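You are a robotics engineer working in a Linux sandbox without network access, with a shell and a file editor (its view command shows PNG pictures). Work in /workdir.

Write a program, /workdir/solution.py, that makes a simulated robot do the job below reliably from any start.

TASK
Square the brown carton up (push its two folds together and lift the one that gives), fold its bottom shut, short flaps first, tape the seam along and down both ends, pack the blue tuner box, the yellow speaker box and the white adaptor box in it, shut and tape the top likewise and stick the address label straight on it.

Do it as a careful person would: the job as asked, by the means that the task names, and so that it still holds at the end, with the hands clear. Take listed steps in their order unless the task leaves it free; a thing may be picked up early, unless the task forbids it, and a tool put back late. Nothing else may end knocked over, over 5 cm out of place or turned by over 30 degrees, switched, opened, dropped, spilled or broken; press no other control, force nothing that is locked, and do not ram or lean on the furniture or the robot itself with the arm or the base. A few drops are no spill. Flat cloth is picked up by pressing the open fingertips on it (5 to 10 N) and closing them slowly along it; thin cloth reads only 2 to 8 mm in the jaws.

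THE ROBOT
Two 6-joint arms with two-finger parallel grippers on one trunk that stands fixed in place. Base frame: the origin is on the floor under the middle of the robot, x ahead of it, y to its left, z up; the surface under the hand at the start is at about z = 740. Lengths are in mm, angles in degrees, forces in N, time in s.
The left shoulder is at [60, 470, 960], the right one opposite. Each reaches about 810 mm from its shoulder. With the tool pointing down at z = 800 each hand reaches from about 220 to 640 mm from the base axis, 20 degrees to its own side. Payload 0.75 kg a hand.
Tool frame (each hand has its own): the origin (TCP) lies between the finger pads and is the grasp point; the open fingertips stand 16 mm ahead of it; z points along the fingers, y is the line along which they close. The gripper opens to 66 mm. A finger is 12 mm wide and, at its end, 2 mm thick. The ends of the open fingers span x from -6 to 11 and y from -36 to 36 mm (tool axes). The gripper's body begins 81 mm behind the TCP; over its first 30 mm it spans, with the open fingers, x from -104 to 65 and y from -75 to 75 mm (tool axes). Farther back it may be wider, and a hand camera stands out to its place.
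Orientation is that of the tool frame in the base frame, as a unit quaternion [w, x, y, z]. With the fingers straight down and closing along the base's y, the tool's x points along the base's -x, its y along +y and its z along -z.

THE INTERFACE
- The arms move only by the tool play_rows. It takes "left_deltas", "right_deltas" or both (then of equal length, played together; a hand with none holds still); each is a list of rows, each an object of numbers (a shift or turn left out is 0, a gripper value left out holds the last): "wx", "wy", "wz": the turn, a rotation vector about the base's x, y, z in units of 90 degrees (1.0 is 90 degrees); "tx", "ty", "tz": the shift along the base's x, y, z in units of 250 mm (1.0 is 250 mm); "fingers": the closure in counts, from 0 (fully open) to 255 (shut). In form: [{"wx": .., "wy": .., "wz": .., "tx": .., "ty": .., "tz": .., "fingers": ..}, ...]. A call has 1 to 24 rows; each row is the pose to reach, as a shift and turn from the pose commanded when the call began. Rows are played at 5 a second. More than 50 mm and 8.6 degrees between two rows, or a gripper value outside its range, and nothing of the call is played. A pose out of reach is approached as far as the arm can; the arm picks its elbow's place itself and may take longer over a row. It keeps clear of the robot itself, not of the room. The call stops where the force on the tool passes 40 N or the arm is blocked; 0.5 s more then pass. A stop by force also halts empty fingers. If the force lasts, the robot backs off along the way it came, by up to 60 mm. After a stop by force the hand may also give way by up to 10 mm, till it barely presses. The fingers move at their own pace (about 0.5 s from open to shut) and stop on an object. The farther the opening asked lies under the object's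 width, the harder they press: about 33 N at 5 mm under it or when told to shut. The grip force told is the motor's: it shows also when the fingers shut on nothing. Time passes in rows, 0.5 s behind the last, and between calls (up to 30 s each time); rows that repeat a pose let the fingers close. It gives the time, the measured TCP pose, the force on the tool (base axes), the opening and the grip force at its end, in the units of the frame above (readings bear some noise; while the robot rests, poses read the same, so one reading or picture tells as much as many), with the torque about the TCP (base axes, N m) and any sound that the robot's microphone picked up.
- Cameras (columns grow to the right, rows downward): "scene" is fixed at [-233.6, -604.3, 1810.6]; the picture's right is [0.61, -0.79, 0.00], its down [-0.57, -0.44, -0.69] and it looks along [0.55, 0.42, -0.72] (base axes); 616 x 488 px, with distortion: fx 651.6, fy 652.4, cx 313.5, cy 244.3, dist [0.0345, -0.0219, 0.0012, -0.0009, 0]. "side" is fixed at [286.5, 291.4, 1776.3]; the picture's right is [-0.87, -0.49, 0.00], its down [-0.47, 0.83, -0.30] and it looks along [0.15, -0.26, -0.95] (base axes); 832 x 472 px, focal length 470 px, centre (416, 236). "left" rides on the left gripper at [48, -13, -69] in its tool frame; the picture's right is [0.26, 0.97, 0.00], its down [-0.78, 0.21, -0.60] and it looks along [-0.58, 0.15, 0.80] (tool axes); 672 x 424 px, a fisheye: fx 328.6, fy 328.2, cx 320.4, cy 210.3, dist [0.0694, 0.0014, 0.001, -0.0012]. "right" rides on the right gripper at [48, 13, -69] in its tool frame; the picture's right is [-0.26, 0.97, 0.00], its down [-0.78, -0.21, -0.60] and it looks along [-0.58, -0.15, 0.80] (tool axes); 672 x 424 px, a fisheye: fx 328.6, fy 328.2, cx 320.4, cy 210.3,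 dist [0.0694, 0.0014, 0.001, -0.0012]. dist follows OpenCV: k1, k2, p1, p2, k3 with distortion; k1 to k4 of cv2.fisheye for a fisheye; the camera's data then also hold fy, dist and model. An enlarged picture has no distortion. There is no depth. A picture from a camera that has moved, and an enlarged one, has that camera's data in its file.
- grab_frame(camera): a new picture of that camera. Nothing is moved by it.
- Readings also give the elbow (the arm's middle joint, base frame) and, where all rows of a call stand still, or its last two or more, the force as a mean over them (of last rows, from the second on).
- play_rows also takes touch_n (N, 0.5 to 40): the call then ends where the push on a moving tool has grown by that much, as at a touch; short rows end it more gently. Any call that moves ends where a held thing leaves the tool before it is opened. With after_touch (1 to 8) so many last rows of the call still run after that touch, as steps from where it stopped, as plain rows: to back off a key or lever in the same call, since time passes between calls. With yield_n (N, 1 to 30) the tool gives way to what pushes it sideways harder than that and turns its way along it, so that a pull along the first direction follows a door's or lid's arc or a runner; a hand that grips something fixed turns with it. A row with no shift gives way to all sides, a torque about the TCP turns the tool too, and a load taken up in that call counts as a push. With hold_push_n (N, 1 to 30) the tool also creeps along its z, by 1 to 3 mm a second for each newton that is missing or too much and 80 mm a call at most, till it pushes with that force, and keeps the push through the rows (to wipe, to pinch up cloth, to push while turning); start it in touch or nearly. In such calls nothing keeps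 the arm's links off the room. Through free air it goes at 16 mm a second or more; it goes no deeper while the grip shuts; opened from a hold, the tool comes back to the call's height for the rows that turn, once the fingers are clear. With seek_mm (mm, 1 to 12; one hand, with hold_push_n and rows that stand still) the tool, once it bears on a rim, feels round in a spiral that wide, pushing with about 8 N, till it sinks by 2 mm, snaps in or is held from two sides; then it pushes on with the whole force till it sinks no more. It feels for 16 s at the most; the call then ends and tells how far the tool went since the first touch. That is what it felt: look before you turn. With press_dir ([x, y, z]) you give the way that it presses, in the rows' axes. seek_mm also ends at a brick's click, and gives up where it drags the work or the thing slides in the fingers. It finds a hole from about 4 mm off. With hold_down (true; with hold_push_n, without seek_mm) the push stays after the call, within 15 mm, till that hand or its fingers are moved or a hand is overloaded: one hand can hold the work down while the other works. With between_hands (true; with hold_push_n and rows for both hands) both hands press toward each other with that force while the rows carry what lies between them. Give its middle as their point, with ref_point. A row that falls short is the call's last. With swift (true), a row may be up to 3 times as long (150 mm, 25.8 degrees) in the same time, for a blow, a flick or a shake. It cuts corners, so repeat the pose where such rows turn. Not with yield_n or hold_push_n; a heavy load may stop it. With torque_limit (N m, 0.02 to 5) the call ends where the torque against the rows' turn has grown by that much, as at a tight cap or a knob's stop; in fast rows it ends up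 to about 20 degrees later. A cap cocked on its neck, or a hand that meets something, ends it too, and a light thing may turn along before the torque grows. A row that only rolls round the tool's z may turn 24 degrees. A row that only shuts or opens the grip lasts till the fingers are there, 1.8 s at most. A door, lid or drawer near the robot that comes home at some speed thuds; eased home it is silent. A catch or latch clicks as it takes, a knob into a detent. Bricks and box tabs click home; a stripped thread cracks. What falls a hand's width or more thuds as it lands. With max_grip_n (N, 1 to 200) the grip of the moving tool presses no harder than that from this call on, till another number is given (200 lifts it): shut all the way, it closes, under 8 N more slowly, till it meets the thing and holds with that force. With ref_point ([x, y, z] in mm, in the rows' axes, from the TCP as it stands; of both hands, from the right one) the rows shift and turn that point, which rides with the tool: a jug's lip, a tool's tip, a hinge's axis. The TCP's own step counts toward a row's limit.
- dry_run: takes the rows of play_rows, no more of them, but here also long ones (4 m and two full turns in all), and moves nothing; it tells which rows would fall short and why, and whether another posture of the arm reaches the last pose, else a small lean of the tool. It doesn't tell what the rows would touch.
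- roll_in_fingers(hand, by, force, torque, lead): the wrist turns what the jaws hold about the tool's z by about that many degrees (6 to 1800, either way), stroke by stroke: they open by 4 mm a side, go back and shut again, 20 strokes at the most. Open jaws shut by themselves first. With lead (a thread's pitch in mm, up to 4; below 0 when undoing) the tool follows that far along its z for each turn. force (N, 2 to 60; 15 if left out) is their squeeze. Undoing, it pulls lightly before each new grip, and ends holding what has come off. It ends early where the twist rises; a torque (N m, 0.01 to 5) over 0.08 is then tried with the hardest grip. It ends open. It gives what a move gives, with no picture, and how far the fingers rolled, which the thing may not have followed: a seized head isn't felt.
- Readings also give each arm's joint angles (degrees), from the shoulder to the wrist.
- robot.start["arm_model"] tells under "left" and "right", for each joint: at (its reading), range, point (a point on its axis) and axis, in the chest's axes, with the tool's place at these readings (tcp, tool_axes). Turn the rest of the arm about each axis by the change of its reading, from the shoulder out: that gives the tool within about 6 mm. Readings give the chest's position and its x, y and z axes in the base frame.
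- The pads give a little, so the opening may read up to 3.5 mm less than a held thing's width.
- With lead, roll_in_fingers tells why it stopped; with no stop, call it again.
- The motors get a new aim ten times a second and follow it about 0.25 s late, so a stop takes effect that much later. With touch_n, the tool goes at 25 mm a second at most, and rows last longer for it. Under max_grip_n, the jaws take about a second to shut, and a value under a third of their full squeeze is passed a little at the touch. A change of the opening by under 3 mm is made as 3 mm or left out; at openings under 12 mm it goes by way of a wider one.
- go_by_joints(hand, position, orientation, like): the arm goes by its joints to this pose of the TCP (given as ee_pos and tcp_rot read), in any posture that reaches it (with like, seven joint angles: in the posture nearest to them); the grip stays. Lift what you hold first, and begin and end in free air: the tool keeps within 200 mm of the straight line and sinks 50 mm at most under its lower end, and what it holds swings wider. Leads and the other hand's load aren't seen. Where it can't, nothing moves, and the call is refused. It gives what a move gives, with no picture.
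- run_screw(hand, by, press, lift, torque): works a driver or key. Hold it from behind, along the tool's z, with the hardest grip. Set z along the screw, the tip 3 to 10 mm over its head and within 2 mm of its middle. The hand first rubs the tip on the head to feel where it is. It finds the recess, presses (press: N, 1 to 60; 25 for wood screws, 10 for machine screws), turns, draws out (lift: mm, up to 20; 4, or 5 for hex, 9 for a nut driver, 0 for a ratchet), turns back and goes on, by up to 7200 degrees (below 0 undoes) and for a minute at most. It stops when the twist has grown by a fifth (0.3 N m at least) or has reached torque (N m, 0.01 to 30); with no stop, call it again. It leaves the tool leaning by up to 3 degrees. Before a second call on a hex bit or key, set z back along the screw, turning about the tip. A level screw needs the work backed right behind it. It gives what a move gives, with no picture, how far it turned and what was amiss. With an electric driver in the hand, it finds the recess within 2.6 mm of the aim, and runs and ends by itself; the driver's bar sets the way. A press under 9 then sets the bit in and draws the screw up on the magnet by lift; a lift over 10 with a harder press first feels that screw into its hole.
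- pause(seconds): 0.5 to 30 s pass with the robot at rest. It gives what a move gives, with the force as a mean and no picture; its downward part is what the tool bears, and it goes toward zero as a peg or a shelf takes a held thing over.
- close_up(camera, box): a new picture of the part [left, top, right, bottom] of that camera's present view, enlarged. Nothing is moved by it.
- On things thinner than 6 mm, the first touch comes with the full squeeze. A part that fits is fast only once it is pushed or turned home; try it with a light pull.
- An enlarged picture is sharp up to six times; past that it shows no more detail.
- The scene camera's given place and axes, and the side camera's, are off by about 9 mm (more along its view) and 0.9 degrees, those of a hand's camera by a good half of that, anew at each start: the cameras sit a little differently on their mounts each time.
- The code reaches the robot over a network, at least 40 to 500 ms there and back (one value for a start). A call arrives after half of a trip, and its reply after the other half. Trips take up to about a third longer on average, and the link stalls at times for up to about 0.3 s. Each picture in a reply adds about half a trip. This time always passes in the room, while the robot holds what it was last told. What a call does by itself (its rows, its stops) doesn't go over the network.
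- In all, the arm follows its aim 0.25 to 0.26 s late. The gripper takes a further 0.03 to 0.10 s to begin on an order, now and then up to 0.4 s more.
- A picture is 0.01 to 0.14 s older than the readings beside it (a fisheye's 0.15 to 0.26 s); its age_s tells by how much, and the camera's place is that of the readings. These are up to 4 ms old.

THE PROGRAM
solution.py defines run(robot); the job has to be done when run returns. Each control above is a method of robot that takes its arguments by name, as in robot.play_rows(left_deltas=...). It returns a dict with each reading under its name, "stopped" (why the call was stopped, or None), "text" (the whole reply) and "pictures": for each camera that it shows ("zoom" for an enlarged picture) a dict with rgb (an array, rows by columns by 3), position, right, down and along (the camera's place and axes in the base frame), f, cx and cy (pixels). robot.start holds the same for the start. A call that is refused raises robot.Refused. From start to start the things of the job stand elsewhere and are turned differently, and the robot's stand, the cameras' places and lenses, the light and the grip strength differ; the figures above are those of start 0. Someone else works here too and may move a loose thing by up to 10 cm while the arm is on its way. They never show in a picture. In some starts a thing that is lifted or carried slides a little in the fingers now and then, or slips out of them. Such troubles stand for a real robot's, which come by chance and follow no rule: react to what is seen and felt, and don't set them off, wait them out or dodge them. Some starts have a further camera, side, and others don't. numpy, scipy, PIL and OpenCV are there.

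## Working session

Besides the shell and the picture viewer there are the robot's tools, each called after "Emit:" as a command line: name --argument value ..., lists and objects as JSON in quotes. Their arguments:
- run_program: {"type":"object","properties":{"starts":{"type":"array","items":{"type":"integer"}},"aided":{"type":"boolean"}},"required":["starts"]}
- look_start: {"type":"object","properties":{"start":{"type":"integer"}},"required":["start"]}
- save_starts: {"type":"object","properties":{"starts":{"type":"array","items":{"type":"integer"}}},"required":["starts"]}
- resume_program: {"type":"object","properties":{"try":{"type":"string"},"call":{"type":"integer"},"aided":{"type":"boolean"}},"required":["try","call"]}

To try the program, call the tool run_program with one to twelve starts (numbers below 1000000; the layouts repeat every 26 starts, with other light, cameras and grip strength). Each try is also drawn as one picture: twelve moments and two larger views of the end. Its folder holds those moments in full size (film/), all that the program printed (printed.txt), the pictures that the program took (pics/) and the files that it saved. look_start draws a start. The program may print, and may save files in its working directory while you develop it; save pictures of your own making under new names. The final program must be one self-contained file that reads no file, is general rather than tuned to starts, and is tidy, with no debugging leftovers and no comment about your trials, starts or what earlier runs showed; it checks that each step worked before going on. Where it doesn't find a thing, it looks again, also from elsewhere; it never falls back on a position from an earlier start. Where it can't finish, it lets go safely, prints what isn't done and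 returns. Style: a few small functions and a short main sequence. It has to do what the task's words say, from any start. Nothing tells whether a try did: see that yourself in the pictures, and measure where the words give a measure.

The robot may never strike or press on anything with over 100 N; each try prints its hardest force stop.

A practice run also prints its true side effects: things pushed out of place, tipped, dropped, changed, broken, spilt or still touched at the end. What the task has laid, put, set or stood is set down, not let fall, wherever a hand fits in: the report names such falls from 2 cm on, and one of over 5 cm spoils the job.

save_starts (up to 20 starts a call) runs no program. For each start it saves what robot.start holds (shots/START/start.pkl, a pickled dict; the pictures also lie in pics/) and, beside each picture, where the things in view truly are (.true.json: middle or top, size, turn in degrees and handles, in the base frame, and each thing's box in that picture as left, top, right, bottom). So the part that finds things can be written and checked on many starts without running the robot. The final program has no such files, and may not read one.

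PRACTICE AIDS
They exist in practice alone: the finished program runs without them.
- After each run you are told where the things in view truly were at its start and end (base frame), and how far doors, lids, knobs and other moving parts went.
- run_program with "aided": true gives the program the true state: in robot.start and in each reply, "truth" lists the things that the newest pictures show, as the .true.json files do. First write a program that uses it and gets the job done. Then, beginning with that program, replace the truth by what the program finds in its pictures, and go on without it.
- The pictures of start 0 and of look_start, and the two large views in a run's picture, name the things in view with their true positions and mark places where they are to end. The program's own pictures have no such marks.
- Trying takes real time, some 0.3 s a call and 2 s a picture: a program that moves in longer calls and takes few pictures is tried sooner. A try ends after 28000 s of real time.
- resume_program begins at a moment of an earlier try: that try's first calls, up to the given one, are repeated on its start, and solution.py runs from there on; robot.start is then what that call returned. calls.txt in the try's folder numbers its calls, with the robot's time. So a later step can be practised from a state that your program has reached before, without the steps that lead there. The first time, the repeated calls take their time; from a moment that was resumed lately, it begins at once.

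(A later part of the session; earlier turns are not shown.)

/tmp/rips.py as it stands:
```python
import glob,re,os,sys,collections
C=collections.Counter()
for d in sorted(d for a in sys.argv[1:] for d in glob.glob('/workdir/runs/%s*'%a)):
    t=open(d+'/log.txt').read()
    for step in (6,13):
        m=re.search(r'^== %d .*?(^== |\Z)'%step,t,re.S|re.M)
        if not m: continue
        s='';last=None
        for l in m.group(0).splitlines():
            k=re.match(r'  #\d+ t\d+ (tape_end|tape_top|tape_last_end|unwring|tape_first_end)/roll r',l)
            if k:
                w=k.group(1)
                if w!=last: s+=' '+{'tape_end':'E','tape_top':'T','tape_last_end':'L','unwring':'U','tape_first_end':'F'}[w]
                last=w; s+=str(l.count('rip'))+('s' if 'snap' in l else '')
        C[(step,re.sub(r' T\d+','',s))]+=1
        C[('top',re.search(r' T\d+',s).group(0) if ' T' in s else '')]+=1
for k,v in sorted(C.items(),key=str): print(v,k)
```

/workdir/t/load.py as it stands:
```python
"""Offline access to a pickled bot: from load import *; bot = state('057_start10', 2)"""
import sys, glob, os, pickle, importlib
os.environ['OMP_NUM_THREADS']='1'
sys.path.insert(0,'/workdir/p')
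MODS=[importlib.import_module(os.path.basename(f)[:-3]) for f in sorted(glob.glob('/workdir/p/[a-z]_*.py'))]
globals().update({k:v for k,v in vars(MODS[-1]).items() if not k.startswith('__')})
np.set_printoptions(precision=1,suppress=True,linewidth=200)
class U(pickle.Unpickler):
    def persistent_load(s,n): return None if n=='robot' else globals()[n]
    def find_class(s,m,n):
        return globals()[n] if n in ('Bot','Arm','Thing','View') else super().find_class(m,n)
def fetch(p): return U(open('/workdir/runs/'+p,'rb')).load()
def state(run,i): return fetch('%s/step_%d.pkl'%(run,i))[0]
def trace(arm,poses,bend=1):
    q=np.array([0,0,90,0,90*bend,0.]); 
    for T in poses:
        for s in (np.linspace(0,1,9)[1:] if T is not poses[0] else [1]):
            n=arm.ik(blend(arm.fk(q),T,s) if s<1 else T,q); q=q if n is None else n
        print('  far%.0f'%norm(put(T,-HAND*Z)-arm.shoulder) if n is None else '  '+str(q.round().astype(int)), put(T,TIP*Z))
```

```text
truly, parts that move: brown carton back bottom flap turns from 90 (shut) to 0 (open) degrees: 0.1 at the start, -9.1 to 90.3 on the way, 90 at the end; brown carton back wall turns from 90 (shut) to 0 (open) degrees: 178 at the start, 45 to 178 on the way, 92.2 at the end; brown carton front bottom flap turns from 90 (shut) to 0 (open) degrees: -0 at the start, -2.5 to 90.3 on the way, 90 at the end; brown carton left bottom flap turns from 90 (shut) to 0 (open) degrees: 0.1 at the start, 0.1 to 162.5 on the way, 89.7 at the end; brown carton left wall turns from 90 (shut) to 0 (open) degrees: 2 at the start, 2 to 135 on the way, 87.8 at the end; brown carton back top flap turns from 90 (shut) to 0 (open) degrees: 0.1 at the start, -2 to 90.3 on the way, 90.2 at the end; brown carton front top flap turns from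 90 (shut) to 0 (open) degrees: -0 at the start, -1.6 to 90.3 on the way, 90.2 at the end; brown carton left top flap turns from 90 (shut) to 0 (open) degrees: 0.1 at the start, -0.9 to 100.5 on the way, 89.9 at the end
pack_box again: the blue tuner box has been moved

start 80: the program ran to its end; ended at 1371 s after 602 calls; force stops 0; side effects: none; picture: runs/086_start80/film.png
truly, at the start (base frame, mm): brown carton middle [410.0, 59.0, 743.0], turned -84.0 degrees; blue tuner box middle [584.0, 369.0, 768.0], turned -91.0 degrees; brown carton inside top [366.0, 56.0, 830.0], turned -84.0 degrees; yellow speaker box middle [490.0, 377.0, 766.0], turned -94.0 degrees; white adaptor box middle [390.0, 385.0, 772.0], turned -98.0 degrees; address label middle [589.0, -297.0, 823.0], turned -106.0 degrees; brown carton back bottom flap middle [333.0, -119.0, 756.0], turned to 0.0 degrees (shut 90.0, open 0.0); brown carton back wall middle [427.0, -110.0, 755.0], turned to 178.0 degrees (shut 90.0, open 0.0); brown carton front bottom flap middle [317.0, 50.0, 744.0], turned to -0.0 degrees (shut 90.0, open 0.0); brown carton left bottom flap middle [317.0, 86.0, 750.0], turned to 0.0 degrees (shut 90.0, open 0.0); brown carton back top flap middle [520.0, -101.0, 755.0], turned to 0.0 degrees (shut 90.0, open 0.0); brown carton left wall middle [407.0, 94.0, 750.0], turned to 2.0 degrees (shut 90.0, open 0.0); brown carton front top flap middle [504.0, 68.0, 743.0], turned to 0.2 degrees (shut 90.0, open 0.0); order board middle [480.0, 377.0, 744.0], turned -95.0 degrees; brown carton left top flap middle [496.0, 103.0, 749.0], turned to 0.1 degrees (shut 90.0, open 0.0); packing board middle [507.0, -331.0, 744.0], turned -106.0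 degrees
truly, at the end (base frame, mm): brown carton middle [447.0, 58.0, 792.0], turned -33.0 degrees; blue tuner box middle [354.0, 15.0, 767.0], turned -124.0 degrees; brown carton inside top [399.0, -15.0, 748.0], turned -33.0 degrees; yellow speaker box middle [346.0, 22.0, 805.0], turned -125.0 degrees; white adaptor box middle [407.0, -23.0, 767.0], turned -122.0 degrees; address label middle [373.0, -51.0, 845.0], turned 57.0 degrees; brown carton right top flap middle [467.0, -61.0, 838.0], turned to 91.2 degrees (shut 90.0, open 0.0); brown carton right wall middle [503.0, -83.0, 792.0], turned to 87.8 degrees (shut 90.0, open 0.0); label feeder middle [614.0, -304.0, 785.0], turned -106.0 degrees; brown carton left top flap middle [337.0, 28.0, 839.0], turned to 89.9 degrees (shut 90.0, open 0.0); brown carton left wall middle [300.0, 50.0, 792.0], turned to 87.8 degrees (shut 90.0, open 0.0); brown carton back top flap middle [380.0, -55.0, 843.0], turned to 90.2 degrees (shut 90.0, open 0.0); packing board middle [507.0, -331.0, 744.0], turned -106.0 degrees; red tape gun middle [481.0, -398.0, 777.0], turned -16.0 degrees; brown carton front top flap middle [423.0, 22.0, 843.0], turned to 90.2 degrees (shut 90.0, open 0.0); brown carton back wall middle [357.0, -91.0, 792.0], turned to 92.2 degrees (shut 90.0, open 0.0)
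truly, parts that move: brown carton back bottom flap turns from 90 (shut) to 0 (open) degrees: 0 at the start, -9.7 to 90.5 on the way, 90 at the end; brown carton back wall turns from 90 (shut) to 0 (open) degrees: 178 at the start, 45 to 178 on the way, 92.2 at the end; brown carton front bottom flap turns from 90 (shut) to 0 (open) degrees: -0 at the start, -2.7 to 90.4 on the way, 90 at the end; brown carton left bottom flap turns from 90 (shut) to 0 (open) degrees: 0 at the start, 0 to 162.2 on the way, 89.7 at the end; brown carton back top flap turns from 90 (shut) to 0 (open) degrees: 0 at the start, -2 to 90.3 on the way, 90.2 at the end; brown carton left wall turns from 90 (shut) to 0 (open) degrees: 2 at the start, 2 to 135 on the way, 87.8 at the end; brown carton front top flap turns from 90 (shut) to 0 (open) degrees: 0.2 at the start, -1.1 to 90.3 on the way, 90.2 at the end; brown carton left top flap turns from 90 (shut) to 0 (open) degrees: 0.1 at the start, -1.3 to 101.1 on the way, 89.9 at the end
pack_box again: the white adaptor box has been moved

start 81: the program ran to its end; ended at 1332 s after 591 calls; force stops 0; side effects: none; picture: runs/086_start81/film.png
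truly, at the start (base frame, mm): brown carton middle [452.0, 1.0, 743.0], turned -78.0 degrees; blue tuner box middle [570.0, 303.0, 768.0], turned -82.0 degrees; brown carton inside top [409.0, -7.0, 830.0], turned -78.0 degrees; yellow speaker box middle [475.0, 296.0, 766.0], turned -86.0 degrees; white adaptor box middle [376.0, 289.0, 772.0], turned -89.0 degrees; address label middle [545.0, -349.0, 823.0], turned -93.0 degrees; brown carton front bottom flap middle [360.0, -18.0, 743.0], turned to -0.1 degrees (shut 90.0, open 0.0); brown carton left bottom flap middle [357.0, 17.0, 750.0], turned to 0.1 degrees (shut 90.0, open 0.0); brown carton back bottom flap middle [395.0, -184.0, 754.0], turned to -0.0 degrees (shut 90.0, open 0.0); order board middle [465.0, 296.0, 744.0], turned -86.0 degrees; brown carton left wall middle [445.0, 36.0, 749.0], turned to 2.0 degrees (shut 90.0, open 0.0); brown carton back wall middle [487.0, -165.0, 754.0], turned to 178.0 degrees (shut 90.0, open 0.0); brown carton front top flap middle [544.0, 20.0, 743.0], turned to 0.2 degrees (shut 90.0, open 0.0); brown carton left top flap middle [533.0, 54.0, 749.0], turned to 0.1 degrees (shut 90.0, open 0.0); brown carton back top flap middle [579.0, -146.0, 753.0], turned to 0.0 degrees (shut 90.0, open 0.0); label feeder middle [571.0, -351.0, 785.0], turned -93.0 degrees
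truly, at the end (base frame, mm): brown carton middle [437.0, 52.0, 792.0], turned -32.0 degrees; blue tuner box middle [346.0, 4.0, 767.0], turned 58.0 degrees; yellow speaker box middle [339.0, 10.0, 805.0], turned 57.0 degrees; white adaptor box middle [399.0, -29.0, 767.0], turned -119.0 degrees; address label middle [357.0, -57.0, 845.0], turned 60.0 degrees; brown carton right top flap middle [460.0, -65.0, 839.0], turned to 89.9 degrees (shut 90.0, open 0.0); brown carton right wall middle [497.0, -87.0, 792.0], turned to 88.4 degrees (shut 90.0, open 0.0); label feeder middle [574.0, -351.0, 785.0], turned -94.0 degrees; brown carton left top flap middle [327.0, 19.0, 839.0], turned to 89.9 degrees (shut 90.0, open 0.0); brown carton left wall middle [290.0, 41.0, 792.0], turned to 88.4 degrees (shut 90.0, open 0.0); brown carton back top flap middle [373.0, -61.0, 843.0], turned to 90.2 degrees (shut 90.0, open 0.0); brown carton front top flap middle [415.0, 15.0, 843.0], turned to 90.2 degrees (shut 90.0, open 0.0); brown carton back wall middle [350.0, -98.0, 792.0], turned to 91.6 degrees (shut 90.0, open 0.0); brown carton left bottom flap middle [327.0, 19.0, 745.0], turned to 89.7 degrees (shut 90.0, open 0.0); packing board middle [472.0, -400.0, 744.0], turned -93.0 degrees; brown carton back bottom flap middle [373.0, -61.0, 742.0], turned to 90.0 degrees (shut 90.0, open 0.0)
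truly, parts that move: brown carton front bottom flap turns from 90 (shut) to 0 (open) degrees: -0.1 at the start, -2.5 to 90.3 on the way, 90 at the end; brown carton left bottom flap turns from 90 (shut) to 0 (open) degrees: 0.1 at the start, 0.1 to 163.7 on the way, 89.7 at the end; brown carton back bottom flap turns from 90 (shut) to 0 (open) degrees: -0 at the start, -10.4 to 90.3 on the way, 90 at the end; brown carton left wall turns from 90 (shut) to 0 (open) degrees: 2 at the start, 2 to 135 on the way, 88.4 at the end; brown carton back wall turns from 90 (shut) to 0 (open) degrees: 178 at the start, 45 to 178 on the way, 91.6 at the end; brown carton front top flap turns from 90 (shut) to 0 (open) degrees: 0.2 at the start, -0.2 to 90.3 on the way, 90.2 at the end; brown carton left top flap turns from 90 (shut) to 0 (open) degrees: 0.1 at the start, -1.2 to 100.7 on the way, 89.9 at the end; brown carton back top flap turns from 90 (shut) to 0 (open) degrees: 0 at the start, -2.3 to 90.3 on the way, 90.2 at the end

start 82: the program ran to its end; ended at 1593 s after 605 calls; force stops 0; side effects: none; picture: runs/086_start82/film.png
truly, at the start (base frame, mm): brown carton middle [458.0, -10.0, 743.0], turned -92.0 degrees; blue tuner box middle [468.0, 311.0, 768.0], turned 90.0 degrees; brown carton inside top [413.0, -7.0, 829.0], turned -92.0 degrees; yellow speaker box middle [563.0, 305.0, 766.0], turned 86.0 degrees; white adaptor box middle [663.0, 298.0, 772.0], turned 83.0 degrees; address label middle [537.0, -365.0, 823.0], turned -90.0 degrees; brown carton left bottom flap middle [369.0, 29.0, 749.0], turned to 0.1 degrees (shut 90.0, open 0.0); brown carton left wall middle [459.0, 25.0, 749.0], turned to 2.0 degrees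 (shut 90.0, open 0.0); brown carton front bottom flap middle [364.0, -6.0, 742.0], turned to -0.1 degrees (shut 90.0, open 0.0); brown carton back bottom flap middle [357.0, -176.0, 753.0], turned to 0.0 degrees (shut 90.0, open 0.0); order board middle [573.0, 304.0, 744.0], turned 86.0 degrees; brown carton left top flap middle [549.0, 22.0, 749.0], turned to 0.1 degrees (shut 90.0, open 0.0); brown carton right bottom flap middle [360.0, -211.0, 747.0], turned to -0.0 degrees (shut 90.0, open 0.0); brown carton back wall middle [451.0, -179.0, 753.0], turned to 178.0 degrees (shut 90.0, open 0.0); brown carton front top flap middle [551.0, -13.0, 742.0], turned to -0.1 degrees (shut 90.0, open 0.0); brown carton right wall middle [449.0, -215.0, 747.0], turned to 2.0 degrees (shut 90.0, open 0.0)
truly, at the end (base frame, mm): brown carton middle [450.0, 39.0, 792.0], turned -34.0 degrees; blue tuner box middle [357.0, -3.0, 767.0], turned -124.0 degrees; brown carton inside top [402.0, -33.0, 748.0], turned -34.0 degrees; yellow speaker box middle [344.0, 2.0, 805.0], turned 55.0 degrees; white adaptor box middle [416.0, -42.0, 769.0], turned -123.0 degrees; address label middle [372.0, -73.0, 845.0], turned 58.0 degrees; brown carton right top flap middle [470.0, -80.0, 838.0], turned to 91.3 degrees (shut 90.0, open 0.0); brown carton right wall middle [506.0, -102.0, 792.0], turned to 87.8 degrees (shut 90.0, open 0.0); label feeder middle [563.0, -365.0, 785.0], turned -90.0 degrees; brown carton left top flap middle [340.0, 10.0, 839.0], turned to 89.9 degrees (shut 90.0, open 0.0); brown carton left wall middle [303.0, 32.0, 792.0], turned to 87.8 degrees (shut 90.0, open 0.0); brown carton back top flap middle [383.0, -73.0, 843.0], turned to 90.2 degrees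 (shut 90.0, open 0.0); brown carton back wall middle [359.0, -109.0, 792.0], turned to 92.2 degrees (shut 90.0, open 0.0); brown carton front top flap middle [426.0, 3.0, 843.0], turned to 90.2 degrees (shut 90.0, open 0.0); brown carton left bottom flap middle [340.0, 10.0, 745.0], turned to 89.7 degrees (shut 90.0, open 0.0); packing board middle [467.0, -420.0, 744.0], turned -90.0 degrees
truly, parts that move: brown carton left bottom flap turns from 90 (shut) to 0 (open) degrees: 0.1 at the start, -0.4 to 164.4 on the way, 89.7 at the end; brown carton left wall turns from 90 (shut) to 0 (open) degrees: 2 at the start, 2 to 135 on the way, 87.8 at the end; brown carton front bottom flap turns from 90 (shut) to 0 (open) degrees: -0.1 at the start, -2.8 to 90.5 on the way, 90 at the end; brown carton back bottom flap turns from 90 (shut) to 0 (open) degrees: 0 at the start, -10.2 to 90.4 on the way, 90 at the end; brown carton left top flap turns from 90 (shut) to 0 (open) degrees: 0.1 at the start, -1.3 to 97.5 on the way, 89.9 at the end; brown carton right bottom flap turns from 90 (shut) to 0 (open) degrees: -0 at the start, -0 to 167.3 on the way, 89.7 at the end; brown carton back wall turns from 90 (shut) to 0 (open) degrees: 178 at the start, 45 to 178 on the way, 92.2 at the end; brown carton front top flap turns from 90 (shut) to 0 (open) degrees: -0.1 at the start, -0.8 to 90.3 on the way, 90.2 at the end

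start 83: the program ran to its end; ended at 1376 s after 582 calls; force stops 0; side effects: none; picture: runs/086_start83/film.png
truly, at the start (base frame, mm): blue tuner box middle [480.0, 423.0, 768.0], turned 4.0 degrees; brown carton inside top [428.0, -32.0, 829.0], turned -101.0 degrees; yellow speaker box middle [482.0, 328.0, 766.0], turned 1.0 degrees; white adaptor box middle [483.0, 228.0, 772.0], turned -2.0 degrees; address label middle [597.0, -410.0, 823.0], turned -90.0 degrees; brown carton back bottom flap middle [346.0, -190.0, 753.0], turned to 0.0 degrees (shut 90.0, open 0.0); brown carton front bottom flap middle [380.0, -23.0, 742.0], turned to 0.1 degrees (shut 90.0, open 0.0); brown carton right bottom flap middle [343.0, -225.0, 746.0], turned to -0.0 degrees (shut 90.0, open 0.0); brown carton left bottom flap middle [390.0, 11.0, 749.0], turned to 0.1 degrees (shut 90.0, open 0.0); brown carton back wall middle [438.0, -208.0, 753.0], turned to 178.0 degrees (shut 90.0, open 0.0); brown carton right wall middle [431.0, -243.0, 746.0], turned to 2.0 degrees (shut 90.0, open 0.0); brown carton left wall middle [478.0, -7.0, 749.0], turned to 2.0 degrees (shut 90.0, open 0.0); brown carton back top flap middle [530.0, -226.0, 753.0], turned to -0.1 degrees (shut 90.0, open 0.0); brown carton right top flap middle [520.0, -260.0, 747.0], turned to 0.4 degrees (shut 90.0, open 0.0); brown carton front top flap middle [564.0, -60.0, 743.0], turned to -0.0 degrees (shut 90.0, open 0.0); brown carton left top flap middle [567.0, -25.0, 749.0], turned to 0.1 degrees (shut 90.0, open 0.0)
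truly, at the end (base frame, mm): brown carton middle [445.0, 32.0, 792.0], turned -35.0 degrees; blue tuner box middle [351.0, -8.0, 767.0], turned 54.0 degrees; brown carton inside top [396.0, -40.0, 748.0], turned -35.0 degrees; yellow speaker box middle [342.0, -2.0, 805.0], turned 52.0 degrees; white adaptor box middle [405.0, -48.0, 767.0], turned 58.0 degrees; address label middle [363.0, -81.0, 845.0], turned 57.0 degrees; brown carton right top flap middle [462.0, -88.0, 839.0], turned to 89.9 degrees (shut 90.0, open 0.0); brown carton right wall middle [498.0, -111.0, 792.0], turned to 87.8 degrees (shut 90.0, open 0.0); brown carton left top flap middle [335.0, 5.0, 839.0], turned to 89.9 degrees (shut 90.0, open 0.0); brown carton left wall middle [298.0, 28.0, 792.0], turned to 87.8 degrees (shut 90.0, open 0.0); brown carton back top flap middle [376.0, -79.0, 843.0], turned to 90.2 degrees (shut 90.0, open 0.0); label feeder middle [625.0, -410.0, 785.0], turned -89.0 degrees; brown carton back wall middle [351.0, -115.0, 792.0], turned to 92.2 degrees (shut 90.0, open 0.0); brown carton front top flap middle [421.0, -4.0, 843.0], turned to 90.2 degrees (shut 90.0, open 0.0); brown carton left bottom flap middle [335.0, 5.0, 745.0], turned to 89.7 degrees (shut 90.0, open 0.0); brown carton back bottom flap middle [376.0, -79.0, 742.0], turned to 90.0 degrees (shut 90.0, open 0.0)
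truly, parts that move: brown carton back bottom flap turns from 90 (shut) to 0 (open) degrees: 0 at the start, -8.5 to 90.4 on the way, 90 at the end; brown carton front bottom flap turns from 90 (shut) to 0 (open) degrees: 0.1 at the start, -2.5 to 90.4 on the way, 90 at the end; brown carton right bottom flap turns from 90 (shut) to 0 (open) degrees: -0 at the start, -0 to 164.6 on the way, 89.9 at the end; brown carton left bottom flap turns from 90 (shut) to 0 (open) degrees: 0.1 at the start, -0.3 to 165.3 on the way, 89.7 at the end; brown carton back wall turns from 90 (shut) to 0 (open) degrees: 178 at the start, 45 to 178 on the way, 92.2 at the end; brown carton right wall turns from 90 (shut) to 0 (open) degrees: 2 at the start, 2 to 135 on the way, 87.8 at the end; brown carton left wall turns from 90 (shut) to 0 (open) degrees: 2 at the start, 2 to 135 on the way, 87.8 at the end; brown carton back top flap turns from 90 (shut) to 0 (open) degrees: -0.1 at the start, -2.1 to 90.3 on the way, 90.2 at the end

start 84: the program ran to its end; ended at 1471 s after 605 calls; force stops 0; side effects: none; picture: runs/086_start84/film.png
truly, at the start (base frame, mm): brown carton middle [454.0, 101.0, 743.0], turned -84.0 degrees; blue tuner box middle [652.0, 377.0, 768.0], turned -87.0 degrees; brown carton inside top [410.0, 97.0, 829.0], turned -84.0 degrees; yellow speaker box middle [557.0, 377.0, 766.0], turned -90.0 degrees; white adaptor box middle [457.0, 378.0, 772.0], turned -93.0 degrees; address label middle [528.0, -251.0, 823.0], turned -89.0 degrees; brown carton back bottom flap middle [377.0, -77.0, 754.0], turned to 0.0 degrees (shut 90.0, open 0.0); brown carton front bottom flap middle [361.0, 92.0, 743.0], turned to -0.0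 degrees (shut 90.0, open 0.0); brown carton left bottom flap middle [361.0, 127.0, 749.0], turned to 0.1 degrees (shut 90.0, open 0.0); brown carton back wall middle [470.0, -68.0, 753.0], turned to 178.0 degrees (shut 90.0, open 0.0); brown carton left wall middle [451.0, 136.0, 749.0], turned to 2.0 degrees (shut 90.0, open 0.0); brown carton back top flap middle [564.0, -59.0, 753.0], turned to 0.0 degrees (shut 90.0, open 0.0); brown carton front top flap middle [547.0, 110.0, 742.0], turned to 0.1 degrees (shut 90.0, open 0.0); brown carton left top flap middle [540.0, 144.0, 749.0], turned to 0.1 degrees (shut 90.0, open 0.0); order board middle [547.0, 377.0, 744.0], turned -90.0 degrees; label feeder middle [554.0, -250.0, 785.0], turned -89.0 degrees
truly, at the end (base frame, mm): brown carton middle [454.0, 43.0, 792.0], turned -33.0 degrees; blue tuner box middle [364.0, -1.0, 767.0], turned 56.0 degrees; yellow speaker box middle [352.0, 5.0, 805.0], turned 52.0 degrees; white adaptor box middle [416.0, -37.0, 767.0], turned -121.0 degrees; address label middle [380.0, -65.0, 845.0], turned 57.0 degrees; label feeder middle [554.0, -250.0, 785.0], turned -89.0 degrees; brown carton right top flap middle [474.0, -75.0, 839.0], turned to 90.7 degrees (shut 90.0, open 0.0); brown carton right wall middle [511.0, -98.0, 792.0], turned to 87.7 degrees (shut 90.0, open 0.0); brown carton left top flap middle [344.0, 14.0, 839.0], turned to 89.9 degrees (shut 90.0, open 0.0); brown carton left wall middle [307.0, 36.0, 792.0], turned to 87.7 degrees (shut 90.0, open 0.0); brown carton back top flap middle [388.0, -69.0, 843.0], turned to 90.2 degrees (shut 90.0, open 0.0); packing board middle [460.0, -308.0, 744.0], turned -89.0 degrees; red tape gun middle [454.0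, -380.0, 777.0], turned 1.0 degrees; brown carton front top flap middle [431.0, 7.0, 843.0], turned to 90.2 degrees (shut 90.0, open 0.0); brown carton back wall middle [364.0, -105.0, 792.0], turned to 92.3 degrees (shut 90.0, open 0.0); brown carton left bottom flap middle [344.0, 14.0, 745.0], turned to 89.7 degrees (shut 90.0, open 0.0)
truly, parts that move: brown carton back bottom flap turns from 90 (shut) to 0 (open) degrees: 0 at the start, -8.9 to 90.4 on the way, 90 at the end; brown carton front bottom flap turns from 90 (shut) to 0 (open) degrees: -0 at the start, -2.5 to 90.4 on the way, 90 at the end; brown carton left bottom flap turns from 90 (shut) to 0 (open) degrees: 0.1 at the start, 0 to 168.1 on the way, 89.7 at the end; brown carton back wall turns from 90 (shut) to 0 (open) degrees: 178 at the start, 45 to 178 on the way, 92.3 at the end; brown carton left wall turns from 90 (shut) to 0 (open) degrees: 2 at the start, 2 to 135 on the way, 87.7 at the end; brown carton back top flap turns from 90 (shut) to 0 (open) degrees: 0 at the start, -1.7 to 90.3 on the way, 90.2 at the end; brown carton front top flap turns from 90 (shut) to 0 (open) degrees: 0.1 at the start, -0.7 to 90.3 on the way, 90.2 at the end; brown carton left top flap turns from 90 (shut) to 0 (open) degrees: 0.1 at the start, -1.1 to 100.7 on the way, 89.9 at the end
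pack_box again: the blue tuner box has been moved

start 85: the program ran to its end; ended at 1313 s after 578 calls; force stops 0; side effects: none; picture: runs/086_start85/film.png
truly, at the start (base frame, mm): brown carton middle [391.0, 70.0, 742.0], turned -90.0 degrees; blue tuner box middle [547.0, 319.0, 768.0], turned -86.0 degrees; brown carton inside top [346.0, 70.0, 829.0], turned -90.0 degrees; yellow speaker box middle [452.0, 318.0, 766.0], turned -89.0 degrees; white adaptor box middle [352.0, 317.0, 772.0], turned -92.0 degrees; address label middle [514.0, -353.0, 823.0], turned -95.0 degrees; brown carton back wall middle [392.0, -100.0, 752.0], turned to 178.0 degrees (shut 90.0, open 0.0); brown carton back bottom flap middle [298.0, -100.0, 752.0], turned to 0.1 degrees (shut 90.0, open 0.0); brown carton right bottom flap middle [302.0, -135.0, 745.0], turned to -0.1 degrees (shut 90.0, open 0.0); brown carton back top flap middle [485.0, -99.0, 752.0], turned to 0.1 degrees (shut 90.0, open 0.0); brown carton front bottom flap middle [297.0, 70.0, 742.0], turned to -0.0 degrees (shut 90.0, open 0.0); brown carton left wall middle [390.0, 105.0, 749.0], turned to 2.0 degrees (shut 90.0, open 0.0); order board middle [442.0, 318.0, 744.0], turned -89.0 degrees; brown carton left bottom flap middle [300.0, 105.0, 749.0], turned to 0.1 degrees (shut 90.0, open 0.0); brown carton front top flap middle [484.0, 71.0, 742.0], turned to -0.0 degrees (shut 90.0, open 0.0); brown carton left top flap middle [480.0, 106.0, 749.0], turned to 0.1 degrees (shut 90.0, open 0.0)
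truly, at the end (base frame, mm): brown carton middle [451.0, 47.0, 792.0], turned -32.0 degrees; blue tuner box middle [359.0, 1.0, 767.0], turned 58.0 degrees; yellow speaker box middle [349.0, 8.0, 805.0], turned 55.0 degrees; white adaptor box middle [411.0, -37.0, 767.0], turned -120.0 degrees; address label middle [378.0, -67.0, 845.0], turned 58.0 degrees; brown carton right top flap middle [473.0, -71.0, 839.0], turned to 90.0 degrees (shut 90.0, open 0.0); brown carton right wall middle [510.0, -93.0, 792.0], turned to 88.1 degrees (shut 90.0, open 0.0); label feeder middle [540.0, -356.0, 785.0], turned -95.0 degrees; brown carton left top flap middle [341.0, 16.0, 839.0], turned to 89.9 degrees (shut 90.0, open 0.0); brown carton left wall middle [304.0, 38.0, 792.0], turned to 88.1 degrees (shut 90.0, open 0.0); brown carton back top flap middle [386.0, -66.0, 843.0], turned to 90.2 degrees (shut 90.0, open 0.0); brown carton front top flap middle [428.0, 11.0, 843.0], turned to 90.2 degrees (shut 90.0, open 0.0); brown carton back wall middle [362.0, -102.0, 792.0], turned to 91.9 degrees (shut 90.0, open 0.0); leaflet middle [760.0, -61.0, 873.0], turned -96.0 degrees; brown carton left bottom flap middle [341.0, 16.0, 745.0], turned to 89.7 degrees (shut 90.0, open 0.0); brown carton back bottom flap middle [386.0, -66.0, 742.0], turned to 90.0 degrees (shut 90.0, open 0.0)
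truly, parts that move: brown carton back wall turns from 90 (shut) to 0 (open) degrees: 178 at the start, 45 to 178 on the way, 91.9 at the end; brown carton back bottom flap turns from 90 (shut) to 0 (open) degrees: 0.1 at the start, -10 to 90.4 on the way, 90 at the end; brown carton right bottom flap turns from 90 (shut) to 0 (open) degrees: -0.1 at the start, -0.1 to 166.5 on the way, 90.3 at the end; brown carton back top flap turns from 90 (shut) to 0 (open) degrees: 0.1 at the start, -2.5 to 90.3 on the way, 90.2 at the end; brown carton front bottom flap turns from 90 (shut) to 0 (open) degrees: -0 at the start, -2.7 to 90.3 on the way, 90 at the end; brown carton left wall turns from 90 (shut) to 0 (open) degrees: 2 at the start, 2 to 135 on the way, 88.1 at the end; brown carton left bottom flap turns from 90 (shut) to 0 (open) degrees: 0.1 at the start, 0.1 to 162 on the way, 89.7 at the end; brown carton front top flap turns from 90 (shut) to 0 (open) degrees: -0 at the start, -0.9 to 90.3 on the way, 90.2 at the end
```

```bash
cd /workdir; for d in $(ls runs | grep ^086_); do echo $d $(python3 /tmp/rips.py $d | grep -v top | tr -d "\n" | sed "s/F0 //g; s/1 (//g"); done; python3 t/tabs2.py 086_; grep -h "RETRY\|STOP" runs/086_*/log.txt | grep -v crease | cut -c1-260
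```

```text
086_start57 13, ' E0012 U0 L00 E0012s L00s000')6, ' E0012 U0 L000 E0011 L00s000')
086_start68 13, ' E0102 U0 L000 E0102 L00s000')6, ' E0102 U0 L000 E0102 L00s000')
086_start75 13, ' E0102 U0 L000 E0102 L00s000')6, ' E0102 U0 L000 E0102 L00s000')
086_start77 13, ' E0012 U0 L000 E0002s L00s000')6, ' E0012 U0 L000 E0001 U0 E0002 L0000s0')
086_start78 13, ' E0102 U0 L000 E0012 L00s000')6, ' E0102 U0 L000 E0012 L00s000')
086_start79 13, ' E0012 U0 L000 E0012s L1s1s000')6, ' E0012 U0 L000 E0011 L00s000')
086_start80 13, ' E0102 U0 L000 E0012 L00s000')6, ' E0102 U0 L000 E0102 L00s000')
086_start81 13, ' E0102 U0 L000 E0012 L00s000')6, ' E0102 U0 L000 E0101 L10s000')
086_start82 13, ' E0101 U0 L000 E0011 L1s0s000')6, ' E0102 U0 L000 E0101 L10s000')
086_start83 13, ' E0012 U0 L000 E0012s L1s1s000')6, ' E0012 U0 L000 E0011 L00s000')
086_start84 13, ' E0012 U0 L000 E0012s L00s000')6, ' E0012 U0 L000 E0011 L00s000')
086_start85 13, ' E0012 U0 L00 E0011 L1s0s000')6, ' E0102 U0 L00 E0012 L00s000')
RETRY pack_box again: the blue tuner box has been moved
RETRY pack_box again: the white adaptor box has been moved
RETRY pack_box again: the blue tuner box has been moved
```

View /tmp/m.png

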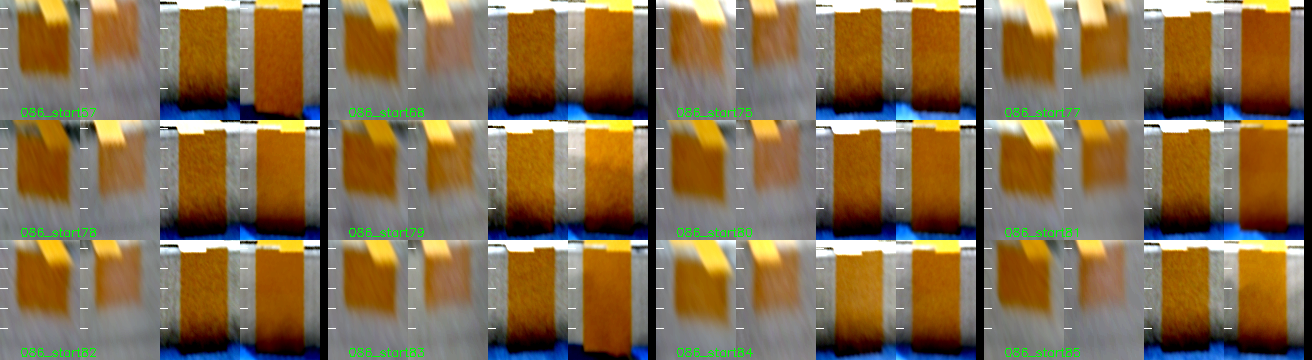

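```bash
cd /workdir; cp -r p p_bak_1640; cat p/a_geo.py p/b_arm.py
```

```text
"""Squares up a flat carton, shuts and tapes its bottom, packs three boxes, shuts and tapes its top and labels it.

Lengths are in mm, angles in degrees, forces in N. Poses and frames are 4 x 4 matrices in the base frame.
A solid is an array of blocks, a block is its eight corners.
"""
import contextlib
import copy
import itertools
import re
from operator import itemgetter

import cv2
import numpy as np
from scipy.optimize import least_squares
from scipy.spatial.transform import Rotation


class Trouble(Exception):
    """A step did not go as it should."""


def check(worked, complaint):
    if not worked:
        raise Trouble(complaint)


def attempt(step, *arguments, tries=3):
    """Every step starts from what was last seen, so one that went wrong can be taken again."""
    for _ in range(tries - 1):
        try:
            return step(*arguments)
        except Trouble as trouble:
            print('%s again: %s' % (step.__name__, trouble))
    return step(*arguments)


# ---------------------------------------------------------------- geometry

X, Y, Z = np.eye(3)
NONE = np.zeros(3)
TIP = 17.0
CUBE = np.array(list(itertools.product((-0.5, 0.5), repeat=3)))
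inv = np.linalg.inv
norm = np.linalg.norm


def cos(angle):
    return np.cos(np.radians(angle))


def sin(angle):
    return np.sin(np.radians(angle))


def bearing(x, y):
    return np.degrees(np.arctan2(y, x))


def wrap(angle, period=360):
    return (angle + period / 2) % period - period / 2


def unit(v):
    return np.asarray(v, float) / norm(v)


def pose(place, axes=np.eye(3)):
    T = np.eye(4)
    T[:3, :3], T[:3, 3] = axes, place
    return T


def shift(x=0.0, y=0.0, z=0.0):
    return pose([x, y, z])


def rx(angle):
    c, s = cos(angle), sin(angle)
    return np.array([[1, 0, 0, 0], [0, c, -s, 0], [0, s, c, 0], [0, 0, 0, 1]])


def ry(angle):
    c, s = cos(angle), sin(angle)
    return np.array([[c, 0, s, 0], [0, 1, 0, 0], [-s, 0, c, 0], [0, 0, 0, 1]])


def rz(angle):
    c, s = cos(angle), sin(angle)
    return np.array([[c, -s, 0, 0], [s, c, 0, 0], [0, 0, 1, 0], [0, 0, 0, 1]])


def level(x, y, z, yaw=0.0):
    return shift(x, y, z) @ rz(yaw)


def yaw_of(T):
    """The turn about the vertical of a frame whose y lies level."""
    return bearing(T[1, 1], -T[0, 1])


def put(T, points):
    return np.asarray(points, float) @ T[:3, :3].T + T[:3, 3]


def up(T, height):
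    return shift(z=height) @ T


def back(T, distance):
    return T @ shift(z=-distance)


def about(point, turn):
    return pose(point) @ turn @ pose(-np.asarray(point, float))


def twist(step):
    """A shift and a rotation vector as a matrix."""
    return pose(step[:3], Rotation.from_rotvec(np.radians(step[3:6])).as_matrix())


def between(A, B):
    """The shift and the rotation vector, in base axes, that lead from one pose to another."""
    return np.r_[B[:3, 3] - A[:3, 3], np.degrees(Rotation.from_matrix(B[:3, :3] @ A[:3, :3].T).as_rotvec())]


def moved(T, step):
    return pose(T[:3, 3] + step[:3], twist(step)[:3, :3] @ T[:3, :3])


def blend(A, B, share):
    return moved(A, share * between(A, B))


def apart(A, B):
    step = between(A, B)
    return norm(step[:3]), norm(step[3:])


def near(A, B, mm, deg):
    far, angle = apart(A, B)
    return far < mm and angle < deg


def hand(tip, heading=0.0, lean=0.0, roll=0.0):
    """The tool pose with the fingertips at `tip`, pointing down but for `lean` toward `heading`.
    Without roll the fingers close across the heading and the camera trails."""
    return pose(tip) @ rz(heading) @ ry(180 - lean) @ rz(roll) @ shift(z=-TIP)


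def block(centre, size):
    return CUBE * size + centre


def planes(solid):
    """Outward normals and offsets of the blocks' faces."""
    a, b, c = (solid[:, corners] for corners in ([0, 4, 0, 2, 0, 1], [1, 5, 1, 3, 2, 3], [2, 6, 4, 6, 4, 5]))
    normals = np.cross(b - a, c - a)
    normals *= np.sign((normals * (a - solid.mean(1, keepdims=True))).sum(2, keepdims=True)) / norm(normals, axis=2, keepdims=True)
    return normals, (normals * a).sum(2, keepdims=True)


def distance(points, solid):
    """How far at least each point is from the nearest block."""
    normals, offsets = planes(solid)
    return (normals @ points.T - offsets).max(1).min(0)


def first_hit(rays, solid):
    """How far, in its own length, each ray from the origin gets before it meets a block."""
    normals, offsets = planes(solid)
    rate = normals @ rays.T + 1e-12
    reach = offsets / rate
    enter, leave = np.where(rate < 0, reach, 0).max(1), np.where(rate > 0, reach, np.inf).min(1)
    return np.where(enter < leave, enter, np.inf).min(0)
from a_geo import *


# ---------------------------------------------------------------- one arm

LIMITS = np.array([[-174, -103, 3, -174, -104, -174], [174, 69, 177, 174, 125, 174]], float)
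UPPER_ARM, FOREARM, HAND = np.array([59.6, 0, 300]), 300.0, 199.8
PARK = np.array([0, -20, 105, 0, 80, 0.0])
OPEN = 66.0
SAG = np.array([0, 0.173, 0.09, 0.40, 0.186, 0])
STICTION = np.array([0.153, 0.443, 0.45, 0.12, 0.21, 0.146])
STIFFNESS = np.array([135, 320, 330, 140, 300, 20])
HAND_BALLS = np.array([[0, 52, -85, 28], [0, -52, -85, 28], [0, 0, -85, 28], [0, 0, -120, 32], [-82, 0, -118, 40],
                       [50, 0, -76, 24], [0, 0, -165, 42], [0, 0, -205, 45]], float)

HAND_CORNERS = np.array([[0, 76, -100], [0, -76, -100], [-110, 0, -92], [-110, 0, -145]], float)


class Arm:
    """Kinematics of one arm, and the command that takes its soft joints where they are wanted.
    Joint angles are the true ones: the readings plus the offsets that the survey finds."""

    def __init__(self, name, start):
        self.name, self.side = name, 1 if name == 'left' else -1
        self.shoulder = np.array([60, 470 * self.side, 960.0])
        self.offset = np.zeros(6)
        self.take(None)
        self.read(start)
        self.give_in()
        self.command = self.aim(self.q)
        self.mount = self.given_mount = inv(self.fk(self.q)) @ camera_pose(start['pictures'][name])
        self.cast, self.past_fingers = NONE, np.float32(1)

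    def read(self, reply):
        self.reading = np.delete(np.array(reply[self.name + '_joint angles'], float), 2)
        self.gap = reply[self.name + '_finger_gap']

    def take(self, thing, grasp=None, weight=0.0):
        """Notes what the hand holds, that thing's frame in the tool, its mass and where it was taken."""
        self.holds, self.grasp, self.load, self.tip = thing, grasp, weight, TIP * Z
        self.taken_at = self.goal() if thing else None

    def lose(self):
        """What has slipped out lies somewhere under where it was."""
        thing, last = self.holds, self.at() @ self.grasp
        thing.frame = level(*last[:2, 3], thing.frame[2, 3], yaw_of(last))
        self.take(None)

    def give_in(self):
        """After a stop the robot holds the arm where it has got to."""
        self.q = self.reading + self.offset
        self.command = self.fk(self.reading)
        self.drag, self.push, self.checks = np.zeros(6), NONE, 0

    def chain(self, q):
        """A point on each joint's axis, the axes and the tool pose."""
        m = -self.side
        waist = pose(self.shoulder) @ rz(m * q[0])
        elbow = waist @ ry(q[1]) @ pose(UPPER_ARM) @ ry(q[2] - 90)
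        wrist = elbow @ shift(FOREARM) @ rx(m * q[3])
        flange = wrist @ ry(q[4])
        frames = np.array([waist, waist, elbow, wrist, wrist, flange])
        axes = frames[range(6), :3, [2, 1, 1, 0, 1, 0]] * np.array([[m], [1], [1], [m], [1], [m]])
        return frames[:, :3, 3], axes, flange @ rx(m * q[5]) @ shift(HAND) @ ry(90)

    def fk(self, q):
        return self.chain(q)[2]

    def ik(self, T, like):
        """The joint angles for a tool pose that lie nearest to `like`; None if it is out of reach."""
        m, upper, bend = -self.side, norm(UPPER_ARM), bearing(UPPER_ARM[2], UPPER_ARM[0])
        w = T[:3, 3] - HAND * T[:3, 2] - self.shoulder
        d = norm(w)
        if not 60 < d < upper + FOREARM - 0.5:
            return None
        waist = bearing(w[0], w[1])
        lift = bearing(w[2], norm(w[:2])) - np.degrees(np.arccos((upper ** 2 + d * d - FOREARM ** 2) / (2 * upper * d))) - bend
        elbow = np.degrees(np.arccos((d * d - upper ** 2 - FOREARM ** 2) / (2 * upper * FOREARM))) + bend
        W = (rz(waist) @ ry(lift + elbow - 90)).T[:3, :3] @ (T @ ry(-90))[:3, :3]
        options = np.array([[m * waist, lift, elbow, m * bearing(-s * W[2, 0], s * W[1, 0]),
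                             s * bearing(W[0, 0], norm(W[0, 1:])), m * bearing(s * W[0, 2], s * W[0, 1])] for s in (1, -1)])
        options = like + wrap(options - like)
        return options[np.abs(options - like).sum(1).argmin()]

    def line(self, q, goal, rows):
        """Joint angles along a straight line to a pose, or along a line in joint space; None if a limit is met."""
        if goal.ndim == 1:
            return list(np.linspace(q, goal, rows + 1)[1:])
        start, path = self.fk(q), []
        for i in range(rows):
            q = self.ik(blend(start, goal, (i + 1) / rows), q)
            if q is None or (q < LIMITS[0]).any() or (q > LIMITS[1]).any():
                return None
            path.append(q)
        return path

    def follow(self, poses, bend=1):
        """Joint angles at short steps through these poses, the wrist bent this way all along; None if there are none."""
        start = self.ik(poses[0], np.array([0, 0, 90, 0, 90, 0.0]))
        if start is None:
            return None
        if start[4] * bend < 0:
            start = start * [1, 1, 1, 1, -1, 1] + [0, 0, 0, 180, 0, 180]
        path = [wrap(start)]
        for T in poses:
            far, angle = apart(self.fk(path[-1]), T)
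            line = self.line(path[-1], T, int(max(far / 40, angle / 10)) + 1)
            if line is None or min(q[4] * bend for q in line) < 6:
                return None
            path += line

    def ease(self, poses, bend=1):
        """By about how many degrees the joints keep off their limits, a straight wrist and a straight elbow along
        these poses, and by how many mm the hand keeps off the platform that the robot stands on."""
        path = self.follow(poses, bend)
        if path is None:
            return -np.inf
        corners = np.concatenate([put(self.fk(q - self.offset), HAND_CORNERS) for q in path])
        return min((path - LIMITS[0]).min(), (LIMITS[1] - path).min(), (path[:, 4] * bend).min() - 6, path[:, 2].min() - 22,
                   np.maximum(corners[:, 0] - 186, corners[:, 2] - 838).min())

    def torques(self, q):
        """What the arm's weight, its load and the wanted push put on each joint, in N m."""
        points, axes, tool = self.chain(q)

        def of(place, force):
            return (axes * np.cross(place - points, force)).sum(1) / 1000
        down = -9.81 * Z
        weight = (of(0.25 * points[1] + 0.75 * points[2], 0.79 * down) * [1, 1, 0, 0, 0, 0]
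                  + of(0.38 * points[2] + 0.62 * points[3], 0.73 * down) * [1, 1, 1, 0, 0, 0] + of(put(tool, -75 * Z), 0.955 * down))
        return weight, of(tool[:3, 3], self.load * down), of(put(tool, self.tip), self.push)

    def aim(self, q):
        """The pose to command so that the joints come to rest at q."""
        weight, load, push = self.torques(q)
        friction = (STICTION + [0, 0.087 * abs(weight[1] + load[1]), 0, 0, 0, 0]) * self.drag
        return self.fk(q - self.offset - SAG * weight + friction + np.degrees((push - load) / STIFFNESS))

    def rows(self, path, pushes, gap):
        """The rows for one call along these joint angles."""
        origin, rows = self.command, []
        for q, self.push in zip(path, pushes):
            self.drag, self.q = np.clip(self.drag + (q - self.q) / 0.15, -1, 1), q
            goal = self.aim(q)
            far, angle = apart(self.command, goal)
            self.command = blend(self.command, goal, 1 / max(1, far / 49.5, angle / 8.5))
            step = between(origin, self.command) / [250, 250, 250, 90, 90, 90]
            rows.append(dict(zip(('tx', 'ty', 'tz', 'wx', 'wy', 'wz'), step.tolist())))
            if gap is not None:
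                rows[-1]['fingers'] = round(255 * (1 - gap / OPEN))
        return rows

    def check_command(self):
        """In free air, what the arm misses its goal by is mostly an error in the command that it is thought to hold."""
        self.checks += 1
        self.command = moved(self.command, between(self.fk(self.q - self.offset), self.fk(self.reading)) * max(1 / self.checks, 0.25))

    def at(self):
        return self.fk(self.reading + self.offset)

    def goal(self):
        return self.fk(self.q)

    def balls(self, q):
        """Spheres (x, y, z, radius) that cover the forearm, the hand and what it holds."""
        points, _, tool = self.chain(q)
        fingers = [[0, s * (self.gap / 2 + y), z, r] for s in (1, -1) for y, z, r in ((1, 11, 7), (7, -12, 15), (13, -45, 27))]
        local = np.vstack([fingers, HAND_BALLS])
        if self.holds:
            local = np.vstack([local, np.c_[put(self.grasp, self.holds.balls[:, :3]), self.holds.balls[:, 3]]])
        forearm = np.linspace(points[2], points[3], 6)[:-1]
        return np.vstack([np.c_[put(tool, local[:, :3]), local[:, 3]], np.c_[forearm, [45] * 5]])

    def to(self, *goals, gap=None, push=None):
        """An order for Bot.move: poses or joint angles to pass, the fingers' gap, and the force to end with."""
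        return self, goals, gap, push


def easiest(plans, ease, enough=12):
    """The first of these plans that is easy enough, else the easiest."""
    best, chosen = -np.inf, None
    for plan in plans:
        if ease(plan) > best:
            best, chosen = ease(plan), plan
        if best >= enough:
            break
    check(chosen is not None, 'a pose is out of reach')
    return chosen


def camera_pose(picture):
    u, _, v = np.linalg.svd(np.column_stack([picture['right'], picture['down'], picture['along']]))
    return pose(picture['position'], u @ v)
```

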